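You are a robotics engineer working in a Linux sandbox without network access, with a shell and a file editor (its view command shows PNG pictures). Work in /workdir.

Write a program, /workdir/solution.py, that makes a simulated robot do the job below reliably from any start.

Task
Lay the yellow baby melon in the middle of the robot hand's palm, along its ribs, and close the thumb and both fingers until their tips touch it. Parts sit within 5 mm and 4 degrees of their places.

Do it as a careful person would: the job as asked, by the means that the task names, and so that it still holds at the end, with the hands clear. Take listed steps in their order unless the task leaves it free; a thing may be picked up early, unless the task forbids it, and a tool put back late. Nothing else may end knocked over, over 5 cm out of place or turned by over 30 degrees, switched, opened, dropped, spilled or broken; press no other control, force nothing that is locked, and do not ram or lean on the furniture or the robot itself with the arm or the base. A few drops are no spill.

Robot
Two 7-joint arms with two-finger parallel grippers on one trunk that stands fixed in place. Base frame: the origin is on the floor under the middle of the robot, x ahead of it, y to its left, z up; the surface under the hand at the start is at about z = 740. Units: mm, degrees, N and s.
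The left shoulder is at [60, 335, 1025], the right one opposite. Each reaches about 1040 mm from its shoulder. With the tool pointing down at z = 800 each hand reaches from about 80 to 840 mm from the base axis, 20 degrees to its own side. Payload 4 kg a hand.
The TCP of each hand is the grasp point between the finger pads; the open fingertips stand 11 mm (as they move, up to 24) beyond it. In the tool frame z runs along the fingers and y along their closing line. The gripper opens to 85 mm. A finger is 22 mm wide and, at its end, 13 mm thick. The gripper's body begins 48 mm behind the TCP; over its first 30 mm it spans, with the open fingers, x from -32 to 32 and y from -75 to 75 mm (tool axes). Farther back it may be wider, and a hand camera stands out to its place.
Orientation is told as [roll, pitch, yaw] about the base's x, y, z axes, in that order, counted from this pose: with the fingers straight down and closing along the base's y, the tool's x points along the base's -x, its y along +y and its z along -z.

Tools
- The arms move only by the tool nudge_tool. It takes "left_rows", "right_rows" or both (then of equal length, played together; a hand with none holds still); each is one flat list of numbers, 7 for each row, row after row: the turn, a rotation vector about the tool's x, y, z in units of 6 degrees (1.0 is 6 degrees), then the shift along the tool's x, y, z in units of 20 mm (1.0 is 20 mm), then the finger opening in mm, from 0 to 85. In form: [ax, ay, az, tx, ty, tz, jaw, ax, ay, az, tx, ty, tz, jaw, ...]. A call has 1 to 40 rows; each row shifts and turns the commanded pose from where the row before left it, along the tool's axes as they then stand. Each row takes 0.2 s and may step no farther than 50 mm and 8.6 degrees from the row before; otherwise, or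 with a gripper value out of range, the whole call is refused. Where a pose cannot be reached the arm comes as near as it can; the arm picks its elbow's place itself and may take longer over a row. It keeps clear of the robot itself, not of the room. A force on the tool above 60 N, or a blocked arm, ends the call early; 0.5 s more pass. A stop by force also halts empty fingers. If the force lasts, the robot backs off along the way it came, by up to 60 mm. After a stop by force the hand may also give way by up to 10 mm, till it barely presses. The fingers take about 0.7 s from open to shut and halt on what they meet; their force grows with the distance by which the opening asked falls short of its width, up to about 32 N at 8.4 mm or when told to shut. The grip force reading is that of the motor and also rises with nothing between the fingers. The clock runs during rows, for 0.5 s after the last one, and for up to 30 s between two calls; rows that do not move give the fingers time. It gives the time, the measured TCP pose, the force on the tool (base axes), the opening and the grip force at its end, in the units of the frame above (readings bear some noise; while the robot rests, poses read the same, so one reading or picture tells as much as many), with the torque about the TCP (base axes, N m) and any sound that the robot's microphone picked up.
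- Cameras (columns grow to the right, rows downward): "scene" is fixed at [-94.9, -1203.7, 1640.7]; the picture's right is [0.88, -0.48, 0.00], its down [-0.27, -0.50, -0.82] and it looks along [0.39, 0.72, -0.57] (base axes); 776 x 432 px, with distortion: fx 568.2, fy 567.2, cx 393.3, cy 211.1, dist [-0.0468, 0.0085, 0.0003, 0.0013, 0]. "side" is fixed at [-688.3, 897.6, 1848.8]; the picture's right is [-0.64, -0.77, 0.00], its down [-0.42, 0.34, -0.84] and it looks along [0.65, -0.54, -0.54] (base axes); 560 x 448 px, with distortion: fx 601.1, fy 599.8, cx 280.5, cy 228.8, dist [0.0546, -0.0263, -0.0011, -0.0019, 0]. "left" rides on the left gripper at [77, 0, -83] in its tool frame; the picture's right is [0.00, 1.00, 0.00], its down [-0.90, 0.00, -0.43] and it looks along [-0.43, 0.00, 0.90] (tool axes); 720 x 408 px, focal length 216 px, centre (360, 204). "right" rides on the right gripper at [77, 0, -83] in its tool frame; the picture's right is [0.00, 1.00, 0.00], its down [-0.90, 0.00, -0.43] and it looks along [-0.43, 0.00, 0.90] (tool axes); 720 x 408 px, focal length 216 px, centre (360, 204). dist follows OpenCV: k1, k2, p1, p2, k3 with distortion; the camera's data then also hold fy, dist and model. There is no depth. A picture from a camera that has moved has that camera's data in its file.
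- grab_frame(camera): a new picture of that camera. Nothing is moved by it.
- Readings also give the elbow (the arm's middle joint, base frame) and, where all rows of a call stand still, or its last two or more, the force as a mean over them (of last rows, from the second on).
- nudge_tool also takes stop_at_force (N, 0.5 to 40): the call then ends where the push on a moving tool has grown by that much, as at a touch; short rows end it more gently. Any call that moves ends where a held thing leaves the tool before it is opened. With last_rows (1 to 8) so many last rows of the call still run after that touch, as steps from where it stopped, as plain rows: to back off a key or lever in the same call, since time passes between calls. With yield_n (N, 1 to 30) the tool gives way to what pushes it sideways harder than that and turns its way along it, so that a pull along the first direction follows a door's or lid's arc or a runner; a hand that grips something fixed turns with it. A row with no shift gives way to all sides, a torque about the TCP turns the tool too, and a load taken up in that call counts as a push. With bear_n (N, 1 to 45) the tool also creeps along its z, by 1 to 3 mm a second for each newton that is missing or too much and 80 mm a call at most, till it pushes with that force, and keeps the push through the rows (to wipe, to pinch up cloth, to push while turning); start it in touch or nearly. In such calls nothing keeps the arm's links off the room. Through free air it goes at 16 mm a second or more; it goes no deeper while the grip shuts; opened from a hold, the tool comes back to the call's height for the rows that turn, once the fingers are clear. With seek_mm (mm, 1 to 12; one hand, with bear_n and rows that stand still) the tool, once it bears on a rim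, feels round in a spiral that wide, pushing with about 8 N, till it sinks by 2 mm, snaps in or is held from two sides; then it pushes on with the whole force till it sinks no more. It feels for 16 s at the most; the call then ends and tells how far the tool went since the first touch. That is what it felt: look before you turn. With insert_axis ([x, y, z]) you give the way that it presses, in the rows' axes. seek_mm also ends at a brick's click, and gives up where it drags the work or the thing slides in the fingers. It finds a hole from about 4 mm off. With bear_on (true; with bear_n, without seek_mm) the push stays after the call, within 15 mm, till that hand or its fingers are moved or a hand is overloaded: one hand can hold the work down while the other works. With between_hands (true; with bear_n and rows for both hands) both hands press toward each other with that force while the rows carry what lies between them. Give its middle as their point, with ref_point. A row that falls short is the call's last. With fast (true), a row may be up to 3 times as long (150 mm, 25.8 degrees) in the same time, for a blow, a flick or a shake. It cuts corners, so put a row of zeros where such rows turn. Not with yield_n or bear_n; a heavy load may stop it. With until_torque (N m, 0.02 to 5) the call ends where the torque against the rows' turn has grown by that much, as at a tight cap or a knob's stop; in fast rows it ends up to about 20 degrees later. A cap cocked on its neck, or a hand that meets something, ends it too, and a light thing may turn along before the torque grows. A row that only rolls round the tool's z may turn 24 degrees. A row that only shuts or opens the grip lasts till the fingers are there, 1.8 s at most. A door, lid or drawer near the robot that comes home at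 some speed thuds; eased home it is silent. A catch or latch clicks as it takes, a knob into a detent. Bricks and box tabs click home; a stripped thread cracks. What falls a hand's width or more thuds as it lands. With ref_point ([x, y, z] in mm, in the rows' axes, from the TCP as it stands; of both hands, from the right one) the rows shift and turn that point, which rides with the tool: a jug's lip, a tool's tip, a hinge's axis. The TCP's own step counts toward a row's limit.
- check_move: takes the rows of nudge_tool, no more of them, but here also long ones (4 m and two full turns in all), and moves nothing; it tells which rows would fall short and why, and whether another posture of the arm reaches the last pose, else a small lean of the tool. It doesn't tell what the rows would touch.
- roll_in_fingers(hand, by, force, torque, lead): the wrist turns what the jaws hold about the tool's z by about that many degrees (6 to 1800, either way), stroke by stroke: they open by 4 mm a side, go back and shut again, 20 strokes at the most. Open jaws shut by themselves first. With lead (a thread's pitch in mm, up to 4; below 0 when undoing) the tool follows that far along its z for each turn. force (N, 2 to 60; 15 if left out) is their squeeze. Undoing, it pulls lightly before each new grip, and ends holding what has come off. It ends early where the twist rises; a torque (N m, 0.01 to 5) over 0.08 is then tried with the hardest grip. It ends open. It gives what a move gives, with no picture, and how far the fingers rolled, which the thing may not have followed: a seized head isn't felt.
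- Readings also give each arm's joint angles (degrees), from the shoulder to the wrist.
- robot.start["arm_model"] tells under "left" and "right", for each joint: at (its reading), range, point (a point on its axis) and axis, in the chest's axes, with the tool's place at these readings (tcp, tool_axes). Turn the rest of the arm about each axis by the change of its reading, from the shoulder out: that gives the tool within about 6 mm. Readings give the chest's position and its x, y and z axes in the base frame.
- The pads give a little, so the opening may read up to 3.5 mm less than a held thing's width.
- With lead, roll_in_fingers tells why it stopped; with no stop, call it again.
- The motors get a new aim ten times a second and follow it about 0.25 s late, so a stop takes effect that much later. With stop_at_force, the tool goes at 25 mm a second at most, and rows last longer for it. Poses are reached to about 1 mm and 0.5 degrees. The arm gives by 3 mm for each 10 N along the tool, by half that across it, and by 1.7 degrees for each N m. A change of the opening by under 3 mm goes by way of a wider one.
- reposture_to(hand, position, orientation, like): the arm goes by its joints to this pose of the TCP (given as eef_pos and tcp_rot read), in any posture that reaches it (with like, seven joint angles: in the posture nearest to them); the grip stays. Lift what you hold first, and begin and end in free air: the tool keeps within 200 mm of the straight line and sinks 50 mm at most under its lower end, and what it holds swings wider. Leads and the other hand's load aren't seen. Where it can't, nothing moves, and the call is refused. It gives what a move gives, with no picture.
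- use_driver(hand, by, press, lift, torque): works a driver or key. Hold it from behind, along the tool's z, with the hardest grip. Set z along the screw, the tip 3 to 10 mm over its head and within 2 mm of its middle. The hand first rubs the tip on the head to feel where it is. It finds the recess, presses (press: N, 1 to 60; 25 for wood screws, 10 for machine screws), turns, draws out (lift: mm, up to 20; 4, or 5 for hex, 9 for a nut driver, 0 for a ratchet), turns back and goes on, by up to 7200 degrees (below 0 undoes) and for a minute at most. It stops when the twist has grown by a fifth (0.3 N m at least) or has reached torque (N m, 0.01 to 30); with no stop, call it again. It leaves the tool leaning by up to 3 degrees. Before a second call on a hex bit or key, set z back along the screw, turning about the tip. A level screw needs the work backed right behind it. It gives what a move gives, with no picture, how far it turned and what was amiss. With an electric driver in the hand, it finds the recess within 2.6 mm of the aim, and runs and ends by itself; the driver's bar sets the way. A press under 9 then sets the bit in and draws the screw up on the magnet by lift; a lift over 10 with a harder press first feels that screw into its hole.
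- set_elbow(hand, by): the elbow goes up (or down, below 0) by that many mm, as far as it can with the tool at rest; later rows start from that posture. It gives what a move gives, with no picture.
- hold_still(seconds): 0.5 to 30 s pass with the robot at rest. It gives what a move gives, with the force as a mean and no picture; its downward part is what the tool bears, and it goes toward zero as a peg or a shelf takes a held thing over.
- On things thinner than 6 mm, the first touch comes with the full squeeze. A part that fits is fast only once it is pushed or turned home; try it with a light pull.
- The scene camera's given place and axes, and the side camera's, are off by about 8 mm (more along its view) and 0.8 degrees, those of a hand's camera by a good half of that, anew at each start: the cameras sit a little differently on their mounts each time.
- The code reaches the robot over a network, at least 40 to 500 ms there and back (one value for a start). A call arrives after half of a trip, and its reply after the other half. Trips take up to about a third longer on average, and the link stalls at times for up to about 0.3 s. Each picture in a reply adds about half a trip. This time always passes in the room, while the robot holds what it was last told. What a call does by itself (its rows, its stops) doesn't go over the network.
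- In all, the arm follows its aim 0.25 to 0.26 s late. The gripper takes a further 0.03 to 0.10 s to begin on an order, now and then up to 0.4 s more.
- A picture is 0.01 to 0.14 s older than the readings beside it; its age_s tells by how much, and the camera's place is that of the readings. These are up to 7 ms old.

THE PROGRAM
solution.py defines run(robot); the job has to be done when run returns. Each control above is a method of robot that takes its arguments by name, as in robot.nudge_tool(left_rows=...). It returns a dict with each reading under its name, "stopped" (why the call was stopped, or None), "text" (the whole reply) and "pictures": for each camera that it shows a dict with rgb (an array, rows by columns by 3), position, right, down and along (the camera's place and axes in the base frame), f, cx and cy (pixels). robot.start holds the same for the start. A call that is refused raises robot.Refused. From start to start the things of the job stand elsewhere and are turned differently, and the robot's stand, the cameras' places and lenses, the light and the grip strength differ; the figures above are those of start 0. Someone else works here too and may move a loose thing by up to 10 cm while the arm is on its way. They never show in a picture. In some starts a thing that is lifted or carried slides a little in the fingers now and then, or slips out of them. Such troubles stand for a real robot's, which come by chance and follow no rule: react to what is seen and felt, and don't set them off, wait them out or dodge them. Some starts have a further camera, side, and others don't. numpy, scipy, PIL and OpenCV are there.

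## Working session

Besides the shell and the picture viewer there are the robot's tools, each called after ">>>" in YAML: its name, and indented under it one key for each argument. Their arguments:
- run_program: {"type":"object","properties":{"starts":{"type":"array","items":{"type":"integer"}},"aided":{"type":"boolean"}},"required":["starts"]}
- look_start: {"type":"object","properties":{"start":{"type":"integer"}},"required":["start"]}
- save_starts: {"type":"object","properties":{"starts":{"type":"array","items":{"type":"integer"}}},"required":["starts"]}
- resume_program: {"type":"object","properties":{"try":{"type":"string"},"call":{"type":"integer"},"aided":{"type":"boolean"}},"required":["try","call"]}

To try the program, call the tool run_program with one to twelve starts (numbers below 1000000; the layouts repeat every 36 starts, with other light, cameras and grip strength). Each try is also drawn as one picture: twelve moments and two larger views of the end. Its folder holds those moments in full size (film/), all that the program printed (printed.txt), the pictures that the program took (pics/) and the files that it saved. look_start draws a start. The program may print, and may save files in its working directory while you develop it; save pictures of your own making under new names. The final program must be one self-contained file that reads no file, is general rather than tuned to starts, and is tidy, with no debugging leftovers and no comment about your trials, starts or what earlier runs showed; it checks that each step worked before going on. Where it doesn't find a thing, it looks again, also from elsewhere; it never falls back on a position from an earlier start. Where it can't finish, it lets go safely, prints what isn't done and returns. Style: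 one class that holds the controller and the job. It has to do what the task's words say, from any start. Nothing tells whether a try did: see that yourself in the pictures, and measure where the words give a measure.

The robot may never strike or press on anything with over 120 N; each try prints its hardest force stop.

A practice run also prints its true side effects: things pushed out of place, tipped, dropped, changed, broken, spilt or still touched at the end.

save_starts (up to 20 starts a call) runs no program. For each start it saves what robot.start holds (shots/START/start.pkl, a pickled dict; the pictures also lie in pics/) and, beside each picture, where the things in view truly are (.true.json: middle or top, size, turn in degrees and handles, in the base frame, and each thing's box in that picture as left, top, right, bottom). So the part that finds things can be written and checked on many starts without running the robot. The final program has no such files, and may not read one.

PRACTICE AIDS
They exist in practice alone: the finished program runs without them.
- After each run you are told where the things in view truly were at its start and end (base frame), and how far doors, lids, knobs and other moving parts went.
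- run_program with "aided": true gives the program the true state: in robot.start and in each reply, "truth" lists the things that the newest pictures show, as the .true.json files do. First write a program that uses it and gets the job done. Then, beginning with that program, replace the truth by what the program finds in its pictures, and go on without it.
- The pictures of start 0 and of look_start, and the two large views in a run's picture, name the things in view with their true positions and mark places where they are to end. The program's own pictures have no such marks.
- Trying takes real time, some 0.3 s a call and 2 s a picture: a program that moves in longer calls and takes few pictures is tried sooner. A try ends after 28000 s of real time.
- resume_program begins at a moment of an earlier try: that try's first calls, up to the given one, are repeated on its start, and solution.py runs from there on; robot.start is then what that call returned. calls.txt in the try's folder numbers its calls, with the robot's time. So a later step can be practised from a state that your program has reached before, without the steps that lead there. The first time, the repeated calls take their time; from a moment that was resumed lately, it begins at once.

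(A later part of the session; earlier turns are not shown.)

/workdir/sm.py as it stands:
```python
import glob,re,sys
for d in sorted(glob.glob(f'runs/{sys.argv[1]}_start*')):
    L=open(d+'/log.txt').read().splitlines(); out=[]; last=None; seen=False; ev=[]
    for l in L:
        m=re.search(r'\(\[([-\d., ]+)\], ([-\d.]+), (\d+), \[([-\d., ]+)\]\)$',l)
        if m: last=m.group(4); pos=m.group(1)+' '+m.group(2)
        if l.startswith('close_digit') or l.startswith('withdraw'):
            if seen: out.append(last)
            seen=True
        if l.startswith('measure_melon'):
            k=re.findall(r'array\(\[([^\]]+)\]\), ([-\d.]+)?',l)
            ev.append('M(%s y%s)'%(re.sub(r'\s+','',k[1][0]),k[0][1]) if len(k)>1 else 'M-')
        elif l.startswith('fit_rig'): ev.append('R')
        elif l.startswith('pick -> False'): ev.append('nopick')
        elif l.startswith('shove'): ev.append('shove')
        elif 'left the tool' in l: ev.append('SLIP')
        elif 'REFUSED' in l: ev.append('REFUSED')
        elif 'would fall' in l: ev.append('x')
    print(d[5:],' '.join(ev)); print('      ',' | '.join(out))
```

```bash
cd /workdir && python sm.py 022; for s in 113 132; do echo == $s; grep -v "check \|hold" runs/022_start$s/log.txt | awk '/fit_melon/{c++} c>=1 && c<=2' | cut -c1-260 | head -34; done
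```

```text
022_start113 R R R R R M(-94.2,200.7,25.1 y49.2) M(-2.7,-1.7,109.2 y0.3) M(0.5,-1.3,109.3 y0.6) M(0.2,-1.4,109.1 y-179.8)
       81.9, -0.0, -0.0 | 81.8, 80.0, -0.0 | 81.5, 80.0, 80.4 | 81.8, 79.8, 80.2
022_start127 R R R R R M(-37.6,138.6,25.2 y177.7) M(1.2,-0.7,109.7 y-179.4) M(1.1,-0.2,109.3 y1.9)
       81.5, -0.0, -0.0 | 81.1, 80.6, -0.0 | 80.7, 80.6, 81.1 | 80.9, 80.6, 81.0
022_start132 R R R R R M(99.,141.3,25.3 y-95.7) M(-2.5,-1.4,109.5 y179.9) M(-2.5,-1.2,109.3 y179.5)
       81.7, -0.0, -0.0 | 81.5, 79.9, -0.0 | 81.4, 79.9, 80.6 | 81.6, 79.7, 80.4
022_start134 R R R R R M(-87.5,294.5,25.9 y-14.2) M(2.8,0.4,108.7 y-180.0) M(2.6,0.6,109.3 y179.8)
       80.9, -0.0, -0.0 | 80.5, 81.6, -0.0 | 80.2, 81.6, 81.1 | 80.3, 81.5, 81.0
022_start138 R R R R R M(-63.9,134.2,25.4 y70.7) M(0.9,-0.2,109.8 y0.5) M(0.1,0.7,108.5 y179.0)
       81.1, -0.0, -0.0 | 80.8, 81.0, -0.0 | 80.5, 81.0, 81.2 | 80.7, 80.9, 81.0
022_start143 R R R R R M(202.8,154.9,26. y48.3) M(0.5,-0.2,110.2 y0.7) M(0.8,-0.4,110.3 y-0.0)
       80.9, -0.0, -0.0 | 80.6, 80.8, -0.0 | 80.5, 80.8, 81.0 | 80.6, 80.7, 80.8
== 113
fit_melon -> (array([272.8,  29.3, 765.8]), 49.2, 0.0)
measure_melon -> (True, (array([272.8,  29.3, 765.8]), 49.2, 0.0), array([-94.2, 200.7,  25.1]), [0.0, 0.0, 0.0])
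     33 t 89.1 l 4 [285.5, 63.4, 910.2] [11.2, -11.1, -151.7] F [-0.1, -0.2, 0.0] o 72.6 j [13, 15, -28, 123, -12, 38, -60] e 1432   ([274.0, 30.0, 767.0], -131.0, 36, [-0.0, -0.0, -0.0])
     35 t 95.5 l 26 [273.0, 29.3, 861.2] [0.2, 0.1, 49.3] F [0.2, -0.7, 0.2] o 72.6 j [16, 36, -56, 115, 39, 50, 37] e 1365   ([274.0, 30.0, 767.0], -131.0, 36, [-0.0, -0.0, -0.0])
     36 t 96.7 l 2 [273.1, 29.4, 861.4] [0.1, 0.1, 49.4] F [0.9, 0.1, 0.4] o 72.6 j [16, 36, -56, 115, 39, 50, 37] e 1368   ([274.0, 30.0, 767.0], -131.0, 36, [-0.0, -0.0, -0.0])
     pic 9 ([274.0, 30.0, 767.0], -131.0, 36, [-0.0, -0.0, -0.0])
still_there -> True
     38 t 102.0 l 19 [273.5, 28.7, 770.5] [-0.1, -0.3, 48.9] F [0.8, 0.7, 0.3] o 72.6 j [24, 45, -44, 120, 54, 38, 25] e 1328   ([274.0, 30.0, 767.0], -131.0, 36, [-0.0, -0.0, -0.0])
     pic 10 ([274.0, 30.0, 767.0], -131.0, 36, [-0.0, -0.0, -0.0])
still_there -> True
     40 t 104.4 l 4 [274.1, 28.7, 771.3] [-0.2, -0.3, 48.9] F [0.1, 0.0, 3.6] o 53.1 j [24, 45, -44, 120, 54, 38, 25] e 1328   ([275.0, 30.0, 767.0], -131.0, 37, [-0.0, -0.0, -0.0])
     41 t 106.1 l 4 [272.3, 30.1, 801.1] [0.1, 0.1, 49.4] F [0.0, -1.1, -2.0] o 53.1 j [21, 42, -49, 119, 48, 42, 29] e 1340   ([273.0, 32.0, 797.0], -131.0, 36, [-0.0, -0.0, -0.0])
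pick -> True
lay
     43 t 112.9 l 26 [368.8, -170.5, 879.1] [0.0, -0.1, -180.0] F [-0.2, 0.1, -1.6] o 53.1 j [49, 47, -19, 68, 15, 67, -68] e 1313   ([367.0, -171.0, 874.0], 0.0, 36, [-0.0, -0.0, -0.0])
     44 t 113.9 l 1 [367.6, -170.4, 880.8] [0.0, -0.1, -179.5] F [-1.2, -0.6, -1.9] o 53.1 j [49, 47, -18, 68, 14, 67, -68] e 1313   ([366.0, -171.0, 876.0], 0.0, 36, [-0.0, -0.0, -0.0])
     45 t 115.2 l 2 [368.3, -171.8, 878.6] [0.1, -0.6, -179.5] F [-0.2, 0.0, -1.3] o 53.1 j [49, 48, -19, 68, 14, 67, -68] e 1312   ([367.0, -172.0, 874.0], 0.0, 36, [-0.0, -0.0, -0.0])
     46 t 121.5 l 33 [368.2, -171.4, 854.9] [0.1, -0.6, -179.5] F [0.0, 0.6, -0.1] o 53.1 j [49, 49, -19, 69, 16, 64, -69] e 1302 stopped in row 27 (left hand): the force on the tool changed  ([367.0, -172.0, 851.0], 0.0, 36, [-0.0, -0.0, -0.0])
     47 t 123.5 l 4 [368.4, -172.3, 855.1] [0.1, -0.6, -179.5] F [0.3, 0.7, 0.8] o 72.5 j [49, 49, -19, 69, 16, 64, -69] e 1301   ([366.0, -172.0, 851.0], 0.0, 36, [-0.0, -0.0, -0.0])
     48 t 126.2 l 9 [368.5, -172.5, 944.5] [0.0, -0.1, -179.5] F [0.4, -0.3, -1.1] o 72.5 j [49, 44, -20, 61, 14, 76, -67] e 1326   ([366.0, -172.0, 851.0], 0.0, 36, [-0.0, -0.0, -0.0])
lay -> [ 368.3 -170.8  851.7]
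     49 t 128.0 l 4 [368.5, -172.4, 944.7] [0.0, -0.1, -179.5] F [-0.8, -0.2, 0.7] o 85.2 j [49, 44, -20, 61, 14, 76, -67] e 1326   ([366.0, -172.0, 851.0], 0.0, 36, [-0.0, -0.0, -0.0])
     51 t 130.3 l 6 [382.2, -132.7, 996.4] [11.3, -11.0, -154.7] F [1.1, 0.2, 0.5] o 85.2 j [36, 33, -21, 75, -2, 65, -78] e 1381   ([366.0, -172.0, 851.0], 0.0, 36, [-0.0, -0.0, -0.0])
     pic 11 ([366.0, -172.0, 851.0], 0.0, 36, [-0.0, -0.0, -0.0])
     54 t 134.8 l 14 [335.4, -116.6, 988.1] [0.2, 24.3, 121.1] F [-0.3, 0.7, -0.1] o 85.2 j [30, 22, -37, 102, 24, 38, -20] e 1416   ([366.0, -172.0, 851.0], 0.0, 36, [-0.0, -0.0, -0.0])
     pic 12 ([366.0, -172.0, 851.0], 0.0, 36, [-0.0, -0.0, -0.0])
     57 t 139.3 l 14 [328.4, -164.8, 996.2] [-11.0, -11.2, 37.5] F [0.1, -0.3, -0.5] o 85.2 j [44, 39, -48, 74, 45, 77, 49] e 1350   ([366.0, -172.0, 851.0], 0.0, 36, [-0.0, -0.0, -0.0])
     pic 13 ([366.0, -172.0, 851.0], 0.0, 36, [-0.0, -0.0, -0.0])
fit_melon -> (array([ 365.7, -172.5,  849.9]), 0.3, 0.0)
measure_melon -> (True, (array([ 365.7, -172.5,  849.9]), 0.3, 0.0), array([ -2.7,  -1.7, 109.2]), [0.0, 0.0, 0.0])
     59 t 144.5 l 4 [328.5, -164.7, 996.3] [-11.0, -11.2, 37.5] F [0.2, 0.3, 0.6] o 72.3 j [43, 39, -48, 74, 45, 77, 49] e 1356   ([366.0, -172.0, 851.0], 0.0, 36, [-0.0, -0.0, -0.0])
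     61 t 150.0 l 22 [365.8, -172.5, 943.5] [0.1, -0.1, -179.8] F [0.7, -0.1, 0.1] o 71.8 j [49, 44, -21, 62, 14, 76, -68] e 1324   ([366.0, -172.0, 851.0], 0.0, 36, [-0.0, -0.0, -0.0])
     62 t 151.3 l 2 [365.6, -172.6, 942.4] [0.1, -0.1, -179.9] F [0.6, -0.9, 0.2] o 71.8 j [49, 44, -21, 62, 14, 76, -68] e 1324   ([366.0, -172.0, 851.0], 0.0, 36, [-0.0, -0.0, -0.0])
     pic 14 ([366.0, -172.0, 851.0], 0.0, 36, [-0.0, -0.0, -0.0])
== 132
fit_melon -> (array([468.4,  20. , 766.5]), -95.7, 0.0)
measure_melon -> (True, (array([468.4,  20. , 766.5]), -95.7, 0.0), array([ 99. , 141.3,  25.3]), [0.0, 0.0, 0.0])
     33 t 83.9 l 4 [467.1, 59.7, 909.5] [11.3, -11.3, -134.1] F [0.2, -0.4, 0.0] o 72.6 j [4, 31, -30, 99, 2, 45, -78] e 1384   ([468.0, 21.0, 766.0], 84.0, 136, [-0.0, -0.0, -0.0])
     35 t 89.2 l 22 [467.3, 19.8, 862.8] [0.1, 0.0, 84.5] F [0.2, 0.0, 1.0] o 72.6 j [8, 50, -54, 87, 43, 66, 25] e 1298   ([468.0, 21.0, 766.0], 84.0, 136, [-0.0, -0.0, -0.0])
     36 t 90.2 l 2 [469.6, 21.4, 861.7] [0.1, 0.0, 84.2] F [-0.7, 0.1, 0.4] o 72.6 j [8, 50, -54, 87, 43, 66, 25] e 1295   ([468.0, 21.0, 766.0], 84.0, 136, [-0.0, -0.0, -0.0])
     pic 9 ([468.0, 21.0, 766.0], 84.0, 136, [-0.0, -0.0, -0.0])
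still_there -> True
     38 t 94.9 l 19 [468.0, 19.2, 771.5] [0.1, 0.0, 84.2] F [-1.1, 0.4, -0.5] o 72.6 j [10, 58, -49, 91, 50, 56, 20] e 1254   ([468.0, 21.0, 766.0], 84.0, 136, [-0.0, -0.0, -0.0])
     pic 10 ([468.0, 21.0, 766.0], 84.0, 136, [-0.0, -0.0, -0.0])
still_there -> True
     40 t 97.5 l 4 [468.1, 19.1, 772.1] [0.0, 0.0, 84.2] F [-0.4, 0.7, 0.0] o 53.6 j [10, 58, -49, 91, 50, 56, 20] e 1254   ([468.0, 21.0, 766.0], 84.0, 136, [-0.0, -0.0, -0.0])
     41 t 99.0 l 4 [468.8, 18.6, 801.2] [0.0, 0.1, 84.7] F [-0.1, 0.1, -1.9] o 53.6 j [9, 55, -51, 90, 48, 59, 21] e 1268   ([469.0, 21.0, 795.0], 84.0, 136, [-0.0, -0.0, -0.0])
pick -> True
lay
     43 t 104.5 l 21 [370.4, -119.9, 882.0] [-0.1, 0.1, 179.9] F [0.1, -0.2, -0.6] o 53.6 j [39, 44, -30, 78, 23, 64, -72] e 1328   ([368.0, -120.0, 876.0], 180.0, 136, [-0.0, -0.0, -0.0])
     44 t 105.3 l 1 [371.1, -122.7, 880.3] [-0.1, 0.0, -179.6] F [-0.8, -0.1, -1.3] o 53.6 j [39, 45, -30, 78, 23, 64, -73] e 1326   ([369.0, -123.0, 874.0], 180.0, 136, [-0.0, -0.0, -0.0])
     45 t 106.2 l 1 [370.6, -121.1, 880.5] [-0.1, 0.1, -179.6] F [0.1, 0.3, -2.2] o 53.6 j [39, 44, -30, 78, 23, 64, -73] e 1326   ([368.0, -121.0, 875.0], -180.0, 136, [-0.0, -0.0, -0.0])
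     46 t 112.0 l 34 [369.5, -121.9, 856.2] [0.2, 0.0, -180.0] F [0.2, 0.5, -0.4] o 53.6 j [39, 46, -31, 80, 25, 60, -74] e 1317 stopped in row 26 (left hand): the force on the tool changed  ([367.0, -122.0, 850.0], 180.0, 136, [-0.0, -0.0, -0.0])
     47 t 113.6 l 4 [369.5, -121.9, 856.2] [0.2, -0.1, -180.0] F [0.6, 0.1, -0.1] o 72.8 j [39, 46, -31, 80, 25, 60, -74] e 1317   ([367.0, -122.0, 850.0], 180.0, 136, [-0.0, -0.0, -0.0])
     48 t 116.1 l 9 [369.0, -121.6, 946.6] [0.2, 0.0, -180.0] F [-0.1, -1.0, -0.5] o 72.8 j [39, 40, -32, 72, 21, 73, -71] e 1346   ([367.0, -122.0, 850.0], 180.0, 136, [-0.0, -0.0, -0.0])
lay -> [ 369.9 -121.7  852.1]
     49 t 117.8 l 4 [369.0, -121.6, 946.4] [0.2, 0.0, -180.0] F [-0.5, -0.6, 0.1] o 85.2 j [39, 41, -32, 72, 21, 73, -71] e 1346   ([367.0, -122.0, 850.0], 180.0, 136, [-0.0, -0.0, -0.0])
     51 t 120.0 l 7 [382.3, -81.3, 996.2] [11.0, -11.1, -151.8] F [0.2, -0.1, 0.2] o 85.2 j [22, 30, -35, 83, 5, 62, -83] e 1389   ([367.0, -122.0, 850.0], 180.0, 136, [-0.0, -0.0, -0.0])
     pic 11 ([367.0, -122.0, 850.0], 180.0, 136, [-0.0, -0.0, -0.0])
     54 t 123.8 l 14 [333.6, -70.8, 989.4] [-0.1, 24.3, 124.2] F [0.3, 0.2, -0.3] o 85.2 j [16, 19, -51, 108, 29, 38, -26] e 1423   ([367.0, -122.0, 850.0], 180.0, 136, [-0.0, -0.0, -0.0])
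     pic 12 ([367.0, -122.0, 850.0], 180.0, 136, [-0.0, -0.0, -0.0])
     57 t 127.5 l 14 [330.4, -118.2, 997.7] [-11.5, -11.0, 40.0] F [-0.5, 0.2, 0.6] o 85.2 j [33, 38, -61, 83, 50, 78, 42] e 1358   ([367.0, -122.0, 850.0], 180.0, 136, [-0.0, -0.0, -0.0])
     pic 13 ([367.0, -122.0, 850.0], 180.0, 136, [-0.0, -0.0, -0.0])
fit_melon -> (array([ 367.4, -123.1,  850.6]), 179.9, 0.0)
measure_melon -> (True, (array([ 367.4, -123.1,  850.6]), 179.9, 0.0), array([ -2.5,  -1.4, 109.5]), [0.0, 0.0, 0.0])
close_digit thumb
     59 t 130.6 l 4 [330.5, -118.1, 998.1] [-11.5, -11.0, 40.0] F [-0.2, 0.3, -0.4] o 0.0 j [33, 38, -61, 83, 50, 78, 42] e 1358   ([367.0, -122.0, 850.0], 180.0, 136, [-0.0, -0.0, -0.0])
     61 t 135.8 l 22 [367.9, 48.7, 884.2] [39.7, 0.0, -179.5] F [-0.3, 0.0, 0.9] o 0.0 j [-28, 43, -62, 127, 2, 12, -24] e 1337   ([367.0, -122.0, 850.0], 180.0, 136, [-0.0, -0.0, -0.0])
     62 t 136.6 l 1 [370.5, 51.2, 883.1] [40.2, -0.1, 179.9] F [0.0, -0.8, -0.9] o 0.0 j [-28, 44, -62, 127, 3, 13, -23] e 1329   ([367.0, -122.0, 850.0], 180.0, 136, [-0.0, -0.0, -0.0])
```

```bash
cd /workdir && awk 'length>120{print FILENAME": "FNR": "length}' main.py; cp main.py solution.py; cp main.py main_v6.py; python -c "import solution"; md5sum solution.py
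```

```text
9d87b080cea481d853228597d57abc93  solution.py
```

>>> run_program:
  starts: [144,145,146,147,148,149,150,151,152,153,154,155]

```text
start 144: the program ran to its end; ended at 270 s after 136 calls; force stops 0; side effects: none; picture: runs/023_start144/film.png
truly, at the start (base frame, mm): baby melon middle [455.0, 258.0, 767.0], turned -44.0 degrees; robot back finger middle [387.0, -200.0, 826.0], turned to -0.0 degrees (shut 0.0, open 96.0); robot front finger middle [352.0, -200.0, 826.0], turned to -0.0 degrees (shut 0.0, open 96.0); robot thumb middle [370.0, -40.0, 826.0], turned to -0.0 degrees (shut 0.0, open 96.0); melon rest middle [340.0, 130.0, 744.0], turned -90.0 degrees; leaflet middle [673.0, -474.0, 873.0], turned -91.0 degrees
truly, at the end (base frame, mm): baby melon middle [369.0, -121.0, 851.0], turned 1.0 degrees; robot front finger middle [352.0, -162.0, 851.0], turned to 79.8 degrees (shut 0.0, open 96.0); robot back finger middle [387.0, -161.0, 851.0], turned to 80.4 degrees (shut 0.0, open 96.0); leaflet middle [673.0, -474.0, 873.0], turned -91.0 degrees
truly, parts that move: robot back finger turns from 0 (shut) to 96 (open) degrees: -0 at the start, -0 to 80.6 on the way, 80.4 at the end; robot front finger turns from 0 (shut) to 96 (open) degrees: -0 at the start, -0 to 79.9 on the way, 79.8 at the end; robot thumb turns from 0 (shut) to 96 (open) degrees: -0 at the start, -0 to 81.7 on the way, 81.6 at the end
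The melon lies in the palm, and the thumb and both fingers touch it.

start 145: the program ran to its end; ended at 261 s after 133 calls; force stops 0; side effects: none; picture: runs/023_start145/film.png
truly, at the start (base frame, mm): baby melon middle [485.0, 103.0, 767.0], turned -32.0 degrees; robot back finger middle [387.0, -150.0, 826.0], turned to -0.0 degrees (shut 0.0, open 96.0); robot front finger middle [352.0, -150.0, 826.0], turned to -0.0 degrees (shut 0.0, open 96.0); robot thumb middle [370.0, 10.0, 826.0], turned to -0.0 degrees (shut 0.0, open 96.0); melon rest middle [340.0, 180.0, 744.0], turned -90.0 degrees
truly, at the end (base frame, mm): baby melon middle [369.0, -69.0, 851.0], turned 1.0 degrees; robot front finger middle [352.0, -111.0, 851.0], turned to 81.0 degrees (shut 0.0, open 96.0); robot back finger middle [387.0, -111.0, 851.0], turned to 81.5 degrees (shut 0.0, open 96.0)
truly, parts that move: robot back finger turns from 0 (shut) to 96 (open) degrees: -0 at the start, -0 to 81.6 on the way, 81.5 at the end; robot front finger turns from 0 (shut) to 96 (open) degrees: -0 at the start, -0 to 81.1 on the way, 81 at the end; robot thumb turns from 0 (shut) to 96 (open) degrees: -0 at the start, -0 to 80.7 on the way, 80.4 at the end
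The melon lies in the palm, and the thumb and both fingers touch it.

start 146: the program ran to its end; ended at 316 s after 138 calls; force stops 0; side effects: none; picture: runs/023_start146/film.png
truly, at the start (base frame, mm): baby melon middle [251.0, 56.0, 767.0], turned -112.0 degrees; robot back finger middle [387.0, -200.0, 826.0], turned to -0.0 degrees (shut 0.0, open 96.0); robot front finger middle [352.0, -200.0, 826.0], turned to -0.0 degrees (shut 0.0, open 96.0); robot thumb middle [370.0, -40.0, 826.0], turned to -0.0 degrees (shut 0.0, open 96.0); melon rest middle [340.0, 130.0, 744.0], turned -90.0 degrees; leaflet middle [701.0, -376.0, 873.0], turned -100.0 degrees
truly, at the end (base frame, mm): baby melon middle [371.0, -121.0, 851.0], turned 180.0 degrees; robot front finger middle [352.0, -161.0, 851.0], turned to 80.7 degrees (shut 0.0, open 96.0); robot back finger middle [387.0, -162.0, 851.0], turned to 80.2 degrees (shut 0.0, open 96.0)
truly, parts that move: robot back finger turns from 0 (shut) to 96 (open) degrees: -0 at the start, -0 to 80.5 on the way, 80.2 at the end; robot front finger turns from 0 (shut) to 96 (open) degrees: -0 at the start, -0 to 80.9 on the way, 80.7 at the end; robot thumb turns from 0 (shut) to 96 (open) degrees: -0 at the start, -0 to 81.6 on the way, 81.1 at the end
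The melon lies in the palm, and the thumb and both fingers touch it.

start 147: the program ran to its end; ended at 347 s after 142 calls; force stops 0; side effects: none; picture: runs/023_start147/film.png
truly, at the start (base frame, mm): baby melon middle [439.0, 185.0, 767.0], turned 69.0 degrees; robot back finger middle [387.0, -200.0, 826.0], turned to -0.0 degrees (shut 0.0, open 96.0); robot front finger middle [352.0, -200.0, 826.0], turned to -0.0 degrees (shut 0.0, open 96.0); robot thumb middle [370.0, -40.0, 826.0], turned to -0.0 degrees (shut 0.0, open 96.0); leaflet middle [650.0, -273.0, 873.0], turned -70.0 degrees; melon rest middle [340.0, 130.0, 744.0], turned -90.0 degrees
truly, at the end (base frame, mm): baby melon middle [371.0, -120.0, 851.0], turned -180.0 degrees; robot front finger middle [352.0, -161.0, 851.0], turned to 81.3 degrees (shut 0.0, open 96.0); robot back finger middle [387.0, -161.0, 851.0], turned to 81.2 degrees (shut 0.0, open 96.0)
truly, parts that move: robot back finger turns from 0 (shut) to 96 (open) degrees: -0 at the start, -0 to 81.4 on the way, 81.2 at the end; robot front finger turns from 0 (shut) to 96 (open) degrees: -0 at the start, -0 to 81.5 on the way, 81.3 at the end; robot thumb turns from 0 (shut) to 96 (open) degrees: -0 at the start, -0 to 80.7 on the way, 80.3 at the end
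The melon lies in the palm, and the thumb and both fingers touch it.

start 148: the program ran to its end; ended at 271 s after 139 calls; force stops 0; side effects: none; picture: runs/023_start148/film.png
truly, at the start (base frame, mm): baby melon middle [246.0, 12.0, 767.0], turned 83.0 degrees; robot thumb middle [370.0, -90.0, 826.0], turned to -0.0 degrees (shut 0.0, open 96.0); robot back finger middle [387.0, -250.0, 826.0], turned to -0.0 degrees (shut 0.0, open 96.0); robot front finger middle [352.0, -250.0, 826.0], turned to -0.0 degrees (shut 0.0, open 96.0); melon rest middle [340.0, 80.0, 744.0], turned -90.0 degrees; leaflet middle [681.0, -428.0, 873.0], turned -103.0 degrees
truly, at the end (base frame, mm): baby melon middle [370.0, -170.0, 851.0], turned 0.0 degrees; robot front finger middle [352.0, -211.0, 851.0], turned to 80.7 degrees (shut 0.0, open 96.0); robot back finger middle [387.0, -211.0, 851.0], turned to 80.8 degrees (shut 0.0, open 96.0); robot thumb middle [370.0, -129.0, 851.0], turned to 80.9 degrees (shut 0.0, open 96.0); leaflet middle [681.0, -428.0, 873.0], turned -103.0 degrees
truly, parts that move: robot thumb turns from 0 (shut) to 96 (open) degrees: -0 at the start, -0 to 81.3 on the way, 80.9 at the end; robot back finger turns from 0 (shut) to 96 (open) degrees: -0 at the start, -0 to 81.1 on the way, 80.8 at the end; robot front finger turns from 0 (shut) to 96 (open) degrees: -0 at the start, -0 to 80.9 on the way, 80.7 at the end
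The melon lies in the palm, and the thumb and both fingers touch it.

start 149: the program ran to its end; ended at 277 s after 135 calls; force stops 0; side effects: none; picture: runs/023_start149/film.png
truly, at the start (base frame, mm): baby melon middle [274.0, 30.0, 767.0], turned -131.0 degrees; robot back finger middle [387.0, -250.0, 826.0], turned to -0.0 degrees (shut 0.0, open 96.0); robot front finger middle [352.0, -250.0, 826.0], turned to -0.0 degrees (shut 0.0, open 96.0); robot thumb middle [370.0, -90.0, 826.0], turned to -0.0 degrees (shut 0.0, open 96.0); melon rest middle [340.0, 80.0, 744.0], turned -90.0 degrees; leaflet middle [712.0, -428.0, 873.0], turned -107.0 degrees
truly, at the end (base frame, mm): baby melon middle [370.0, -169.0, 851.0], turned 179.0 degrees; robot front finger middle [352.0, -211.0, 851.0], turned to 81.7 degrees (shut 0.0, open 96.0); robot back finger middle [387.0, -211.0, 851.0], turned to 81.1 degrees (shut 0.0, open 96.0); robot thumb middle [370.0, -129.0, 851.0], turned to 80.2 degrees (shut 0.0, open 96.0)
truly, parts that move: robot back finger turns from 0 (shut) to 96 (open) degrees: -0 at the start, -0 to 81.3 on the way, 81.1 at the end; robot front finger turns from 0 (shut) to 96 (open) degrees: -0 at the start, -0 to 81.8 on the way, 81.7 at the end; robot thumb turns from 0 (shut) to 96 (open) degrees: -0 at the start, -0 to 80.9 on the way, 80.2 at the end
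The melon lies in the palm, and the thumb and both fingers touch it.

start 150: the program ran to its end; ended at 267 s after 135 calls; force stops 0; side effects: none; picture: runs/023_start150/film.png
truly, at the start (base frame, mm): baby melon middle [390.0, -74.0, 767.0], turned 74.0 degrees; robot front finger middle [452.0, -300.0, 826.0], turned to -0.0 degrees (shut 0.0, open 96.0); robot back finger middle [487.0, -300.0, 826.0], turned to -0.0 degrees (shut 0.0, open 96.0); robot thumb middle [470.0, -140.0, 826.0], turned to -0.0 degrees (shut 0.0, open 96.0); melon rest middle [440.0, 30.0, 744.0], turned -90.0 degrees; leaflet middle [726.0, -384.0, 873.0], turned -75.0 degrees
truly, at the end (base frame, mm): baby melon middle [470.0, -220.0, 851.0], turned 1.0 degrees; robot front finger middle [452.0, -261.0, 851.0], turned to 80.6 degrees (shut 0.0, open 96.0); robot back finger middle [487.0, -261.0, 851.0], turned to 80.9 degrees (shut 0.0, open 96.0); robot thumb middle [470.0, -179.0, 851.0], turned to 80.9 degrees (shut 0.0, open 96.0)
truly, parts that move: robot front finger turns from 0 (shut) to 96 (open) degrees: -0 at the start, -0 to 80.7 on the way, 80.6 at the end; robot back finger turns from 0 (shut) to 96 (open) degrees: -0 at the start, -0 to 81 on the way, 80.9 at the end; robot thumb turns from 0 (shut) to 96 (open) degrees: -0 at the start, -0 to 81.1 on the way, 80.9 at the end
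The melon lies in the palm, and the thumb and both fingers touch it.

start 151: the program ran to its end; ended at 323 s after 142 calls; force stops 0; side effects: none; picture: runs/023_start151/film.png
truly, at the start (base frame, mm): baby melon middle [251.0, 206.0, 767.0], turned 78.0 degrees; robot back finger middle [387.0, -150.0, 826.0], turned to -0.0 degrees (shut 0.0, open 96.0); robot thumb middle [370.0, 10.0, 826.0], turned to -0.0 degrees (shut 0.0, open 96.0); robot front finger middle [352.0, -150.0, 826.0], turned to -0.0 degrees (shut 0.0, open 96.0); melon rest middle [340.0, 180.0, 744.0], turned -90.0 degrees; leaflet middle [647.0, -315.0, 873.0], turned -88.0 degrees
truly, at the end (base frame, mm): baby melon middle [368.0, -70.0, 851.0], turned -1.0 degrees; leaflet middle [647.0, -315.0, 873.0], turned -88.0 degrees; robot front finger middle [352.0, -112.0, 851.0], turned to 80.3 degrees (shut 0.0, open 96.0); robot back finger middle [387.0, -111.0, 851.0], turned to 81.1 degrees (shut 0.0, open 96.0)
truly, parts that move: robot back finger turns from 0 (shut) to 96 (open) degrees: -0 at the start, -0 to 81.4 on the way, 81.1 at the end; robot thumb turns from 0 (shut) to 96 (open) degrees: -0 at the start, -0 to 81.6 on the way, 81 at the end; robot front finger turns from 0 (shut) to 96 (open) degrees: -0 at the start, -0 to 80.5 on the way, 80.3 at the end
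The melon lies in the palm, and the thumb and both fingers touch it.

start 152: the program ran to its end; ended at 308 s after 158 calls; force stops 0; side effects: none; picture: runs/023_start152/film.png
truly, at the start (base frame, mm): baby melon middle [369.0, -43.0, 767.0], turned 118.0 degrees; robot back finger middle [487.0, -300.0, 826.0], turned to -0.0 degrees (shut 0.0, open 96.0); robot front finger middle [452.0, -300.0, 826.0], turned to -0.0 degrees (shut 0.0, open 96.0); robot thumb middle [470.0, -140.0, 826.0], turned to -0.0 degrees (shut 0.0, open 96.0); melon rest middle [440.0, 30.0, 744.0], turned -90.0 degrees; leaflet middle [788.0, -522.0, 873.0], turned -90.0 degrees
truly, at the end (base frame, mm): baby melon middle [470.0, -220.0, 851.0], turned 1.0 degrees; robot front finger middle [452.0, -261.0, 851.0], turned to 80.6 degrees (shut 0.0, open 96.0); robot back finger middle [487.0, -261.0, 851.0], turned to 80.9 degrees (shut 0.0, open 96.0); robot thumb middle [470.0, -179.0, 851.0], turned to 80.9 degrees (shut 0.0, open 96.0)
truly, parts that move: robot back finger turns from 0 (shut) to 96 (open) degrees: -0 at the start, -0 to 81 on the way, 80.9 at the end; robot front finger turns from 0 (shut) to 96 (open) degrees: -0 at the start, -0 to 80.6 on the way, 80.6 at the end; robot thumb turns from 0 (shut) to 96 (open) degrees: -0 at the start, -0 to 81.3 on the way, 80.9 at the end
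The melon slipped out of the fingers.
The melon lies in the palm, and the thumb and both fingers touch it.

start 153: the program ran to its end; ended at 264 s after 136 calls; force stops 0; side effects: none; picture: runs/023_start153/film.png
truly, at the start (base frame, mm): baby melon middle [556.0, 148.0, 767.0], turned 44.0 degrees; robot front finger middle [452.0, -150.0, 826.0], turned to -0.0 degrees (shut 0.0, open 96.0); robot back finger middle [487.0, -150.0, 826.0], turned to -0.0 degrees (shut 0.0, open 96.0); robot thumb middle [470.0, 10.0, 826.0], turned to -0.0 degrees (shut 0.0, open 96.0); melon rest middle [440.0, 180.0, 744.0], turned -90.0 degrees
truly, at the end (base frame, mm): baby melon middle [469.0, -70.0, 851.0], turned 0.0 degrees
truly, parts that move: robot front finger turns from 0 (shut) to 96 (open) degrees: -0 at the start, -0 to 80.8 on the way, 80.7 at the end; robot back finger turns from 0 (shut) to 96 (open) degrees: -0 at the start, -0 to 81.3 on the way, 81.1 at the end; robot thumb turns from 0 (shut) to 96 (open) degrees: -0 at the start, -0 to 80.9 on the way, 80.7 at the end
The melon lies in the palm, and the thumb and both fingers touch it.

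start 154: the program ran to its end; ended at 340 s after 161 calls; force stops 0; side effects: none; picture: runs/023_start154/film.png
truly, at the start (base frame, mm): baby melon middle [584.0, 89.0, 767.0], turned -8.0 degrees; robot front finger middle [453.0, -150.0, 826.0], turned to -0.0 degrees (shut 0.0, open 96.0); robot back finger middle [488.0, -150.0, 826.0], turned to -0.0 degrees (shut 0.0, open 96.0); robot thumb middle [470.0, 10.0, 826.0], turned to -0.0 degrees (shut 0.0, open 96.0); melon rest middle [440.0, 180.0, 744.0], turned -90.0 degrees
truly, at the end (base frame, mm): baby melon middle [471.0, -70.0, 851.0], turned 0.0 degrees
truly, parts that move: robot front finger turns from 0 (shut) to 96 (open) degrees: -0 at the start, -0 to 81.2 on the way, 80.9 at the end; robot back finger turns from 0 (shut) to 96 (open) degrees: -0 at the start, -0 to 81 on the way, 80.8 at the end; robot thumb turns from 0 (shut) to 96 (open) degrees: -0 at the start, -0 to 80.9 on the way, 80.8 at the end
The melon does not lie right in the palm yet.
The melon lies in the palm, and the thumb and both fingers touch it.

start 155: the program ran to its end; ended at 371 s after 161 calls; force stops 0; side effects: none; picture: runs/023_start155/film.png
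truly, at the start (base frame, mm): baby melon middle [514.0, 126.0, 767.0], turned 65.0 degrees; robot back finger middle [437.0, -150.0, 826.0], turned to -0.0 degrees (shut 0.0, open 96.0); robot front finger middle [402.0, -150.0, 826.0], turned to -0.0 degrees (shut 0.0, open 96.0); robot thumb middle [420.0, 10.0, 826.0], turned to -0.0 degrees (shut 0.0, open 96.0); melon rest middle [390.0, 180.0, 744.0], turned -90.0 degrees; leaflet middle [770.0, -334.0, 873.0], turned -104.0 degrees
truly, at the end (base frame, mm): baby melon middle [419.0, -69.0, 851.0], turned 1.0 degrees; robot front finger middle [402.0, -111.0, 851.0], turned to 80.9 degrees (shut 0.0, open 96.0)
truly, parts that move: robot back finger turns from 0 (shut) to 96 (open) degrees: -0 at the start, -0 to 82.1 on the way, 81.8 at the end; robot front finger turns from 0 (shut) to 96 (open) degrees: -0 at the start, -0 to 81.1 on the way, 80.9 at the end; robot thumb turns from 0 (shut) to 96 (open) degrees: -0 at the start, -0 to 80.5 on the way, 80.2 at the end
The melon slipped out of the fingers.
The melon lies in the palm, and the thumb and both fingers touch it.
```

>>> run_program:
  starts: [156,157,158,159,160,161,162,163,164,165,166,167]

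```text
start 156: the program ran to its end; ended at 290 s after 136 calls; force stops 0; side effects: none; picture: runs/024_start156/film.png
truly, at the start (base frame, mm): baby melon middle [489.0, 31.0, 767.0], turned -162.0 degrees; robot back finger middle [387.0, -200.0, 826.0], turned to -0.0 degrees (shut 0.0, open 96.0); robot front finger middle [352.0, -200.0, 826.0], turned to -0.0 degrees (shut 0.0, open 96.0); leaflet middle [598.0, -474.0, 873.0], turned -93.0 degrees; robot thumb middle [370.0, -40.0, 826.0], turned to -0.0 degrees (shut 0.0, open 96.0); melon rest middle [340.0, 130.0, 744.0], turned -90.0 degrees
truly, at the end (base frame, mm): baby melon middle [369.0, -120.0, 851.0], turned -179.0 degrees; leaflet middle [598.0, -474.0, 873.0], turned -93.0 degrees; robot front finger middle [352.0, -161.0, 851.0], turned to 81.0 degrees (shut 0.0, open 96.0); robot back finger middle [387.0, -161.0, 851.0], turned to 81.5 degrees (shut 0.0, open 96.0)
truly, parts that move: robot back finger turns from 0 (shut) to 96 (open) degrees: -0 at the start, -0 to 81.6 on the way, 81.5 at the end; robot front finger turns from 0 (shut) to 96 (open) degrees: -0 at the start, -0 to 81 on the way, 81 at the end; robot thumb turns from 0 (shut) to 96 (open) degrees: -0 at the start, -0 to 80.5 on the way, 80.3 at the end
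The melon lies in the palm, and the thumb and both fingers touch it.

start 157: the program ran to its end; ended at 284 s after 134 calls; force stops 0; side effects: none; picture: runs/024_start157/film.png
truly, at the start (base frame, mm): baby melon middle [381.0, -76.0, 767.0], turned -179.0 degrees; robot back finger middle [387.0, -300.0, 826.0], turned to -0.0 degrees (shut 0.0, open 96.0); robot front finger middle [352.0, -300.0, 826.0], turned to -0.0 degrees (shut 0.0, open 96.0); leaflet middle [636.0, -401.0, 873.0], turned -94.0 degrees; robot thumb middle [370.0, -140.0, 826.0], turned to -0.0 degrees (shut 0.0, open 96.0); melon rest middle [340.0, 30.0, 744.0], turned -90.0 degrees
truly, at the end (base frame, mm): baby melon middle [370.0, -220.0, 851.0], turned 180.0 degrees; robot front finger middle [352.0, -261.0, 851.0], turned to 81.0 degrees (shut 0.0, open 96.0); robot back finger middle [387.0, -261.0, 851.0], turned to 80.9 degrees (shut 0.0, open 96.0); robot thumb middle [370.0, -179.0, 851.0], turned to 80.6 degrees (shut 0.0, open 96.0); leaflet middle [636.0, -401.0, 873.0], turned -94.0 degrees
truly, parts that move: robot back finger turns from 0 (shut) to 96 (open) degrees: -0 at the start, -0 to 81.2 on the way, 80.9 at the end; robot front finger turns from 0 (shut) to 96 (open) degrees: -0 at the start, -0 to 81.2 on the way, 81 at the end; robot thumb turns from 0 (shut) to 96 (open) degrees: -0 at the start, -0 to 81.1 on the way, 80.6 at the end
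The melon lies in the palm, and the thumb and both fingers touch it.

start 158: the program ran to its end; ended at 281 s after 138 calls; force stops 0; side effects: none; picture: runs/024_start158/film.png
truly, at the start (base frame, mm): baby melon middle [447.0, 114.0, 767.0], turned 165.0 degrees; robot back finger middle [387.0, -200.0, 826.0], turned to -0.0 degrees (shut 0.0, open 96.0); robot front finger middle [352.0, -200.0, 826.0], turned to -0.0 degrees (shut 0.0, open 96.0); robot thumb middle [370.0, -40.0, 826.0], turned to -0.0 degrees (shut 0.0, open 96.0); melon rest middle [340.0, 130.0, 744.0], turned -90.0 degrees; leaflet middle [740.0, -370.0, 873.0], turned -94.0 degrees
truly, at the end (base frame, mm): baby melon middle [370.0, -120.0, 851.0], turned 180.0 degrees; robot front finger middle [352.0, -161.0, 851.0], turned to 81.3 degrees (shut 0.0, open 96.0); robot back finger middle [387.0, -161.0, 851.0], turned to 81.3 degrees (shut 0.0, open 96.0)
truly, parts that move: robot back finger turns from 0 (shut) to 96 (open) degrees: -0 at the start, -0 to 81.6 on the way, 81.3 at the end; robot front finger turns from 0 (shut) to 96 (open) degrees: -0 at the start, -0 to 81.6 on the way, 81.3 at the end; robot thumb turns from 0 (shut) to 96 (open) degrees: -0 at the start, -0 to 80.5 on the way, 80.2 at the end
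The melon lies in the palm, and the thumb and both fingers touch it.

start 159: the program ran to its end; ended at 274 s after 131 calls; force stops 0; side effects: none; picture: runs/024_start159/film.png
truly, at the start (base frame, mm): baby melon middle [306.0, 176.0, 767.0], turned -17.0 degrees; robot back finger middle [437.0, -200.0, 826.0], turned to -0.0 degrees (shut 0.0, open 96.0); robot front finger middle [402.0, -200.0, 826.0], turned to -0.0 degrees (shut 0.0, open 96.0); robot thumb middle [420.0, -40.0, 826.0], turned to -0.0 degrees (shut 0.0, open 96.0); melon rest middle [390.0, 130.0, 744.0], turned -90.0 degrees
truly, at the end (base frame, mm): baby melon middle [422.0, -119.0, 851.0], turned 0.0 degrees; robot front finger middle [402.0, -161.0, 851.0], turned to 81.7 degrees (shut 0.0, open 96.0); robot back finger middle [437.0, -161.0, 851.0], turned to 81.1 degrees (shut 0.0, open 96.0)
truly, parts that move: robot back finger turns from 0 (shut) to 96 (open) degrees: -0 at the start, -0 to 81.2 on the way, 81.1 at the end; robot front finger turns from 0 (shut) to 96 (open) degrees: -0 at the start, -0 to 81.8 on the way, 81.7 at the end; robot thumb turns from 0 (shut) to 96 (open) degrees: -0 at the start, -0 to 80.6 on the way, 80.2 at the end
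The melon lies in the palm, and the thumb and both fingers touch it.

start 160: the program ran to its end; ended at 304 s after 133 calls; force stops 0; side effects: none; picture: runs/024_start160/film.png
truly, at the start (base frame, mm): baby melon middle [455.0, 34.0, 767.0], turned -65.0 degrees; robot back finger middle [387.0, -250.0, 826.0], turned to -0.0 degrees (shut 0.0, open 96.0); robot front finger middle [352.0, -250.0, 826.0], turned to -0.0 degrees (shut 0.0, open 96.0); robot thumb middle [370.0, -90.0, 826.0], turned to -0.0 degrees (shut 0.0, open 96.0); leaflet middle [603.0, -345.0, 873.0], turned -81.0 degrees; melon rest middle [340.0, 80.0, 744.0], turned -90.0 degrees
truly, at the end (base frame, mm): baby melon middle [371.0, -171.0, 851.0], turned -180.0 degrees; robot front finger middle [352.0, -212.0, 851.0], turned to 80.3 degrees (shut 0.0, open 96.0); robot back finger middle [387.0, -212.0, 851.0], turned to 80.0 degrees (shut 0.0, open 96.0); leaflet middle [603.0, -345.0, 873.0], turned -81.0 degrees; robot thumb middle [370.0, -129.0, 851.0], turned to 81.5 degrees (shut 0.0, open 96.0)
truly, parts that move: robot back finger turns from 0 (shut) to 96 (open) degrees: -0 at the start, -0 to 80.2 on the way, 80 at the end; robot front finger turns from 0 (shut) to 96 (open) degrees: -0 at the start, -0 to 80.4 on the way, 80.3 at the end; robot thumb turns from 0 (shut) to 96 (open) degrees: -0 at the start, -0 to 81.7 on the way, 81.5 at the end
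The melon lies in the palm, and the thumb and both fingers touch it.

start 161: the program ran to its end; ended at 315 s after 138 calls; force stops 0; side effects: none; picture: runs/024_start161/film.png
truly, at the start (base frame, mm): baby melon middle [487.0, 218.0, 767.0], turned -29.0 degrees; robot back finger middle [437.0, -200.0, 826.0], turned to -0.0 degrees (shut 0.0, open 96.0); robot front finger middle [402.0, -200.0, 826.0], turned to -0.0 degrees (shut 0.0, open 96.0); robot thumb middle [420.0, -40.0, 826.0], turned to -0.0 degrees (shut 0.0, open 96.0); leaflet middle [633.0, -382.0, 873.0], turned -97.0 degrees; melon rest middle [361.0, 122.0, 744.0], turned -63.0 degrees
truly, at the end (base frame, mm): baby melon middle [419.0, -121.0, 851.0], turned 0.0 degrees; robot front finger middle [402.0, -162.0, 851.0], turned to 80.3 degrees (shut 0.0, open 96.0); leaflet middle [633.0, -382.0, 873.0], turned -97.0 degrees; robot back finger middle [437.0, -161.0, 851.0], turned to 80.7 degrees (shut 0.0, open 96.0)
truly, parts that move: robot back finger turns from 0 (shut) to 96 (open) degrees: -0 at the start, -0 to 80.9 on the way, 80.7 at the end; robot front finger turns from 0 (shut) to 96 (open) degrees: -0 at the start, -0 to 80.5 on the way, 80.3 at the end; robot thumb turns from 0 (shut) to 96 (open) degrees: -0 at the start, -0 to 81.6 on the way, 81.4 at the end
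The melon lies in the palm, and the thumb and both fingers touch it.

start 162: the program ran to its end; ended at 335 s after 173 calls; force stops 0; side effects: none; picture: runs/024_start162/film.png
truly, at the start (base frame, mm): baby melon middle [336.0, 135.0, 767.0], turned -95.0 degrees; robot back finger middle [437.0, -100.0, 826.0], turned to -0.0 degrees (shut 0.0, open 96.0); robot front finger middle [402.0, -100.0, 826.0], turned to -0.0 degrees (shut 0.0, open 96.0); robot thumb middle [420.0, 60.0, 826.0], turned to -0.0 degrees (shut 0.0, open 96.0); melon rest middle [390.0, 230.0, 744.0], turned -90.0 degrees; leaflet middle [749.0, -284.0, 873.0], turned -108.0 degrees
truly, at the end (base frame, mm): baby melon middle [420.0, -21.0, 851.0], turned -180.0 degrees; melon rest middle [390.0, 230.0, 744.0], turned -90.0 degrees
truly, parts that move: robot back finger turns from 0 (shut) to 96 (open) degrees: -0 at the start, -0 to 80.7 on the way, 80.4 at the end; robot front finger turns from 0 (shut) to 96 (open) degrees: -0 at the start, -0 to 80.4 on the way, 80.2 at the end; robot thumb turns from 0 (shut) to 96 (open) degrees: -0 at the start, -0 to 81.6 on the way, 81.4 at the end
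The melon does not lie right in the palm yet.
The melon lies in the palm, and the thumb and both fingers touch it.

start 163: the program ran to its end; ended at 271 s after 135 calls; force stops 0; side effects: none; picture: runs/024_start163/film.png
truly, at the start (base frame, mm): baby melon middle [332.0, 118.0, 767.0], turned -2.0 degrees; robot back finger middle [387.0, -100.0, 826.0], turned to -0.0 degrees (shut 0.0, open 96.0); robot front finger middle [352.0, -100.0, 826.0], turned to -0.0 degrees (shut 0.0, open 96.0); robot thumb middle [370.0, 60.0, 826.0], turned to -0.0 degrees (shut 0.0, open 96.0); melon rest middle [340.0, 230.0, 744.0], turned -90.0 degrees; leaflet middle [617.0, -357.0, 873.0], turned -93.0 degrees
truly, at the end (base frame, mm): baby melon middle [368.0, -20.0, 851.0], turned -1.0 degrees; leaflet middle [617.0, -357.0, 873.0], turned -93.0 degrees; melon rest middle [340.0, 230.0, 744.0], turned -90.0 degrees
truly, parts that move: robot back finger turns from 0 (shut) to 96 (open) degrees: -0 at the start, -0 to 81.6 on the way, 81.4 at the end; robot front finger turns from 0 (shut) to 96 (open) degrees: -0 at the start, -0 to 81 on the way, 80.8 at the end; robot thumb turns from 0 (shut) to 96 (open) degrees: -0 at the start, -0 to 80.6 on the way, 80.5 at the end
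The melon lies in the palm, and the thumb and both fingers touch it.

start 164: the program ran to its end; ended at 368 s after 164 calls; force stops 0; side effects: none; picture: runs/024_start164/film.png
truly, at the start (base frame, mm): baby melon middle [553.0, 270.0, 767.0], turned 1.0 degrees; robot thumb middle [470.0, 10.0, 826.0], turned to -0.0 degrees (shut 0.0, open 96.0); robot front finger middle [453.0, -150.0, 826.0], turned to -0.0 degrees (shut 0.0, open 96.0); robot back finger middle [488.0, -150.0, 826.0], turned to -0.0 degrees (shut 0.0, open 96.0); melon rest middle [440.0, 180.0, 744.0], turned -90.0 degrees
truly, at the end (base frame, mm): baby melon middle [468.0, -71.0, 851.0], turned 0.0 degrees
truly, parts that move: robot thumb turns from 0 (shut) to 96 (open) degrees: -0 at the start, -0 to 81.6 on the way, 81.5 at the end; robot front finger turns from 0 (shut) to 96 (open) degrees: -0 at the start, -0 to 79.9 on the way, 79.7 at the end; robot back finger turns from 0 (shut) to 96 (open) degrees: -0 at the start, -0 to 80.6 on the way, 80.3 at the end
The melon is not where it was.
The melon lies in the palm, and the thumb and both fingers touch it.

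start 165: the program ran to its end; ended at 336 s after 163 calls; force stops 0; side effects: none; picture: runs/024_start165/film.png
truly, at the start (base frame, mm): baby melon middle [274.0, 214.0, 767.0], turned -122.0 degrees; robot thumb middle [370.0, 10.0, 826.0], turned to -0.0 degrees (shut 0.0, open 96.0); robot back finger middle [387.0, -150.0, 826.0], turned to -0.0 degrees (shut 0.0, open 96.0); robot front finger middle [352.0, -150.0, 826.0], turned to -0.0 degrees (shut 0.0, open 96.0); melon rest middle [340.0, 180.0, 744.0], turned -90.0 degrees
truly, at the end (base frame, mm): baby melon middle [370.0, -70.0, 851.0], turned -179.0 degrees; leaflet middle [639.0, -389.0, 873.0], turned -96.0 degrees; robot front finger middle [352.0, -111.0, 851.0], turned to 81.1 degrees (shut 0.0, open 96.0); robot back finger middle [387.0, -111.0, 851.0], turned to 81.0 degrees (shut 0.0, open 96.0)
truly, parts that move: robot thumb turns from 0 (shut) to 96 (open) degrees: -0 at the start, -0 to 80.9 on the way, 80.4 at the end; robot back finger turns from 0 (shut) to 96 (open) degrees: -0 at the start, -0 to 81.1 on the way, 81 at the end; robot front finger turns from 0 (shut) to 96 (open) degrees: -0 at the start, -0 to 81.2 on the way, 81.1 at the end
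The melon does not lie right in the palm yet.
The melon lies in the palm, and the thumb and both fingers touch it.

start 166: the program ran to its end; ended at 297 s after 142 calls; force stops 0; side effects: none; picture: runs/024_start166/film.png
truly, at the start (base frame, mm): baby melon middle [480.0, 174.0, 767.0], turned 52.0 degrees; robot thumb middle [420.0, -90.0, 826.0], turned to -0.0 degrees (shut 0.0, open 96.0); robot back finger middle [437.0, -250.0, 826.0], turned to -0.0 degrees (shut 0.0, open 96.0); robot front finger middle [402.0, -250.0, 826.0], turned to -0.0 degrees (shut 0.0, open 96.0); melon rest middle [390.0, 80.0, 744.0], turned -90.0 degrees; leaflet middle [639.0, -422.0, 873.0], turned -69.0 degrees
truly, at the end (base frame, mm): baby melon middle [418.0, -171.0, 851.0], turned 1.0 degrees; robot front finger middle [402.0, -212.0, 851.0], turned to 79.7 degrees (shut 0.0, open 96.0); robot back finger middle [437.0, -211.0, 851.0], turned to 80.6 degrees (shut 0.0, open 96.0); leaflet middle [639.0, -422.0, 873.0], turned -69.0 degrees; robot thumb middle [420.0, -129.0, 851.0], turned to 81.5 degrees (shut 0.0, open 96.0)
truly, parts that move: robot thumb turns from 0 (shut) to 96 (open) degrees: -0 at the start, -0 to 81.7 on the way, 81.5 at the end; robot back finger turns from 0 (shut) to 96 (open) degrees: -0 at the start, -0 to 80.7 on the way, 80.6 at the end; robot front finger turns from 0 (shut) to 96 (open) degrees: -0 at the start, -0 to 79.8 on the way, 79.7 at the end
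The melon lies in the palm, and the thumb and both fingers touch it.

start 167: the program ran to its end; ended at 304 s after 140 calls; force stops 0; side effects: none; picture: runs/024_start167/film.png
truly, at the start (base frame, mm): baby melon middle [408.0, 260.0, 767.0], turned 140.0 degrees; robot thumb middle [420.0, -40.0, 826.0], turned to -0.0 degrees (shut 0.0, open 96.0); robot back finger middle [437.0, -200.0, 826.0], turned to -0.0 degrees (shut 0.0, open 96.0); robot front finger middle [402.0, -200.0, 826.0], turned to -0.0 degrees (shut 0.0, open 96.0); melon rest middle [390.0, 130.0, 744.0], turned -90.0 degrees
truly, at the end (base frame, mm): baby melon middle [422.0, -120.0, 851.0], turned -179.0 degrees; robot front finger middle [402.0, -161.0, 851.0], turned to 81.1 degrees (shut 0.0, open 96.0); robot back finger middle [437.0, -161.0, 851.0], turned to 80.9 degrees (shut 0.0, open 96.0); leaflet middle [689.0, -456.0, 873.0], turned -87.0 degrees
truly, parts that move: robot thumb turns from 0 (shut) to 96 (open) degrees: -0 at the start, -0 to 81 on the way, 80.5 at the end; robot back finger turns from 0 (shut) to 96 (open) degrees: -0 at the start, -0 to 81.1 on the way, 80.9 at the end; robot front finger turns from 0 (shut) to 96 (open) degrees: -0 at the start, -0 to 81.2 on the way, 81.1 at the end
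The melon lies in the palm, and the thumb and both fingers touch it.
```

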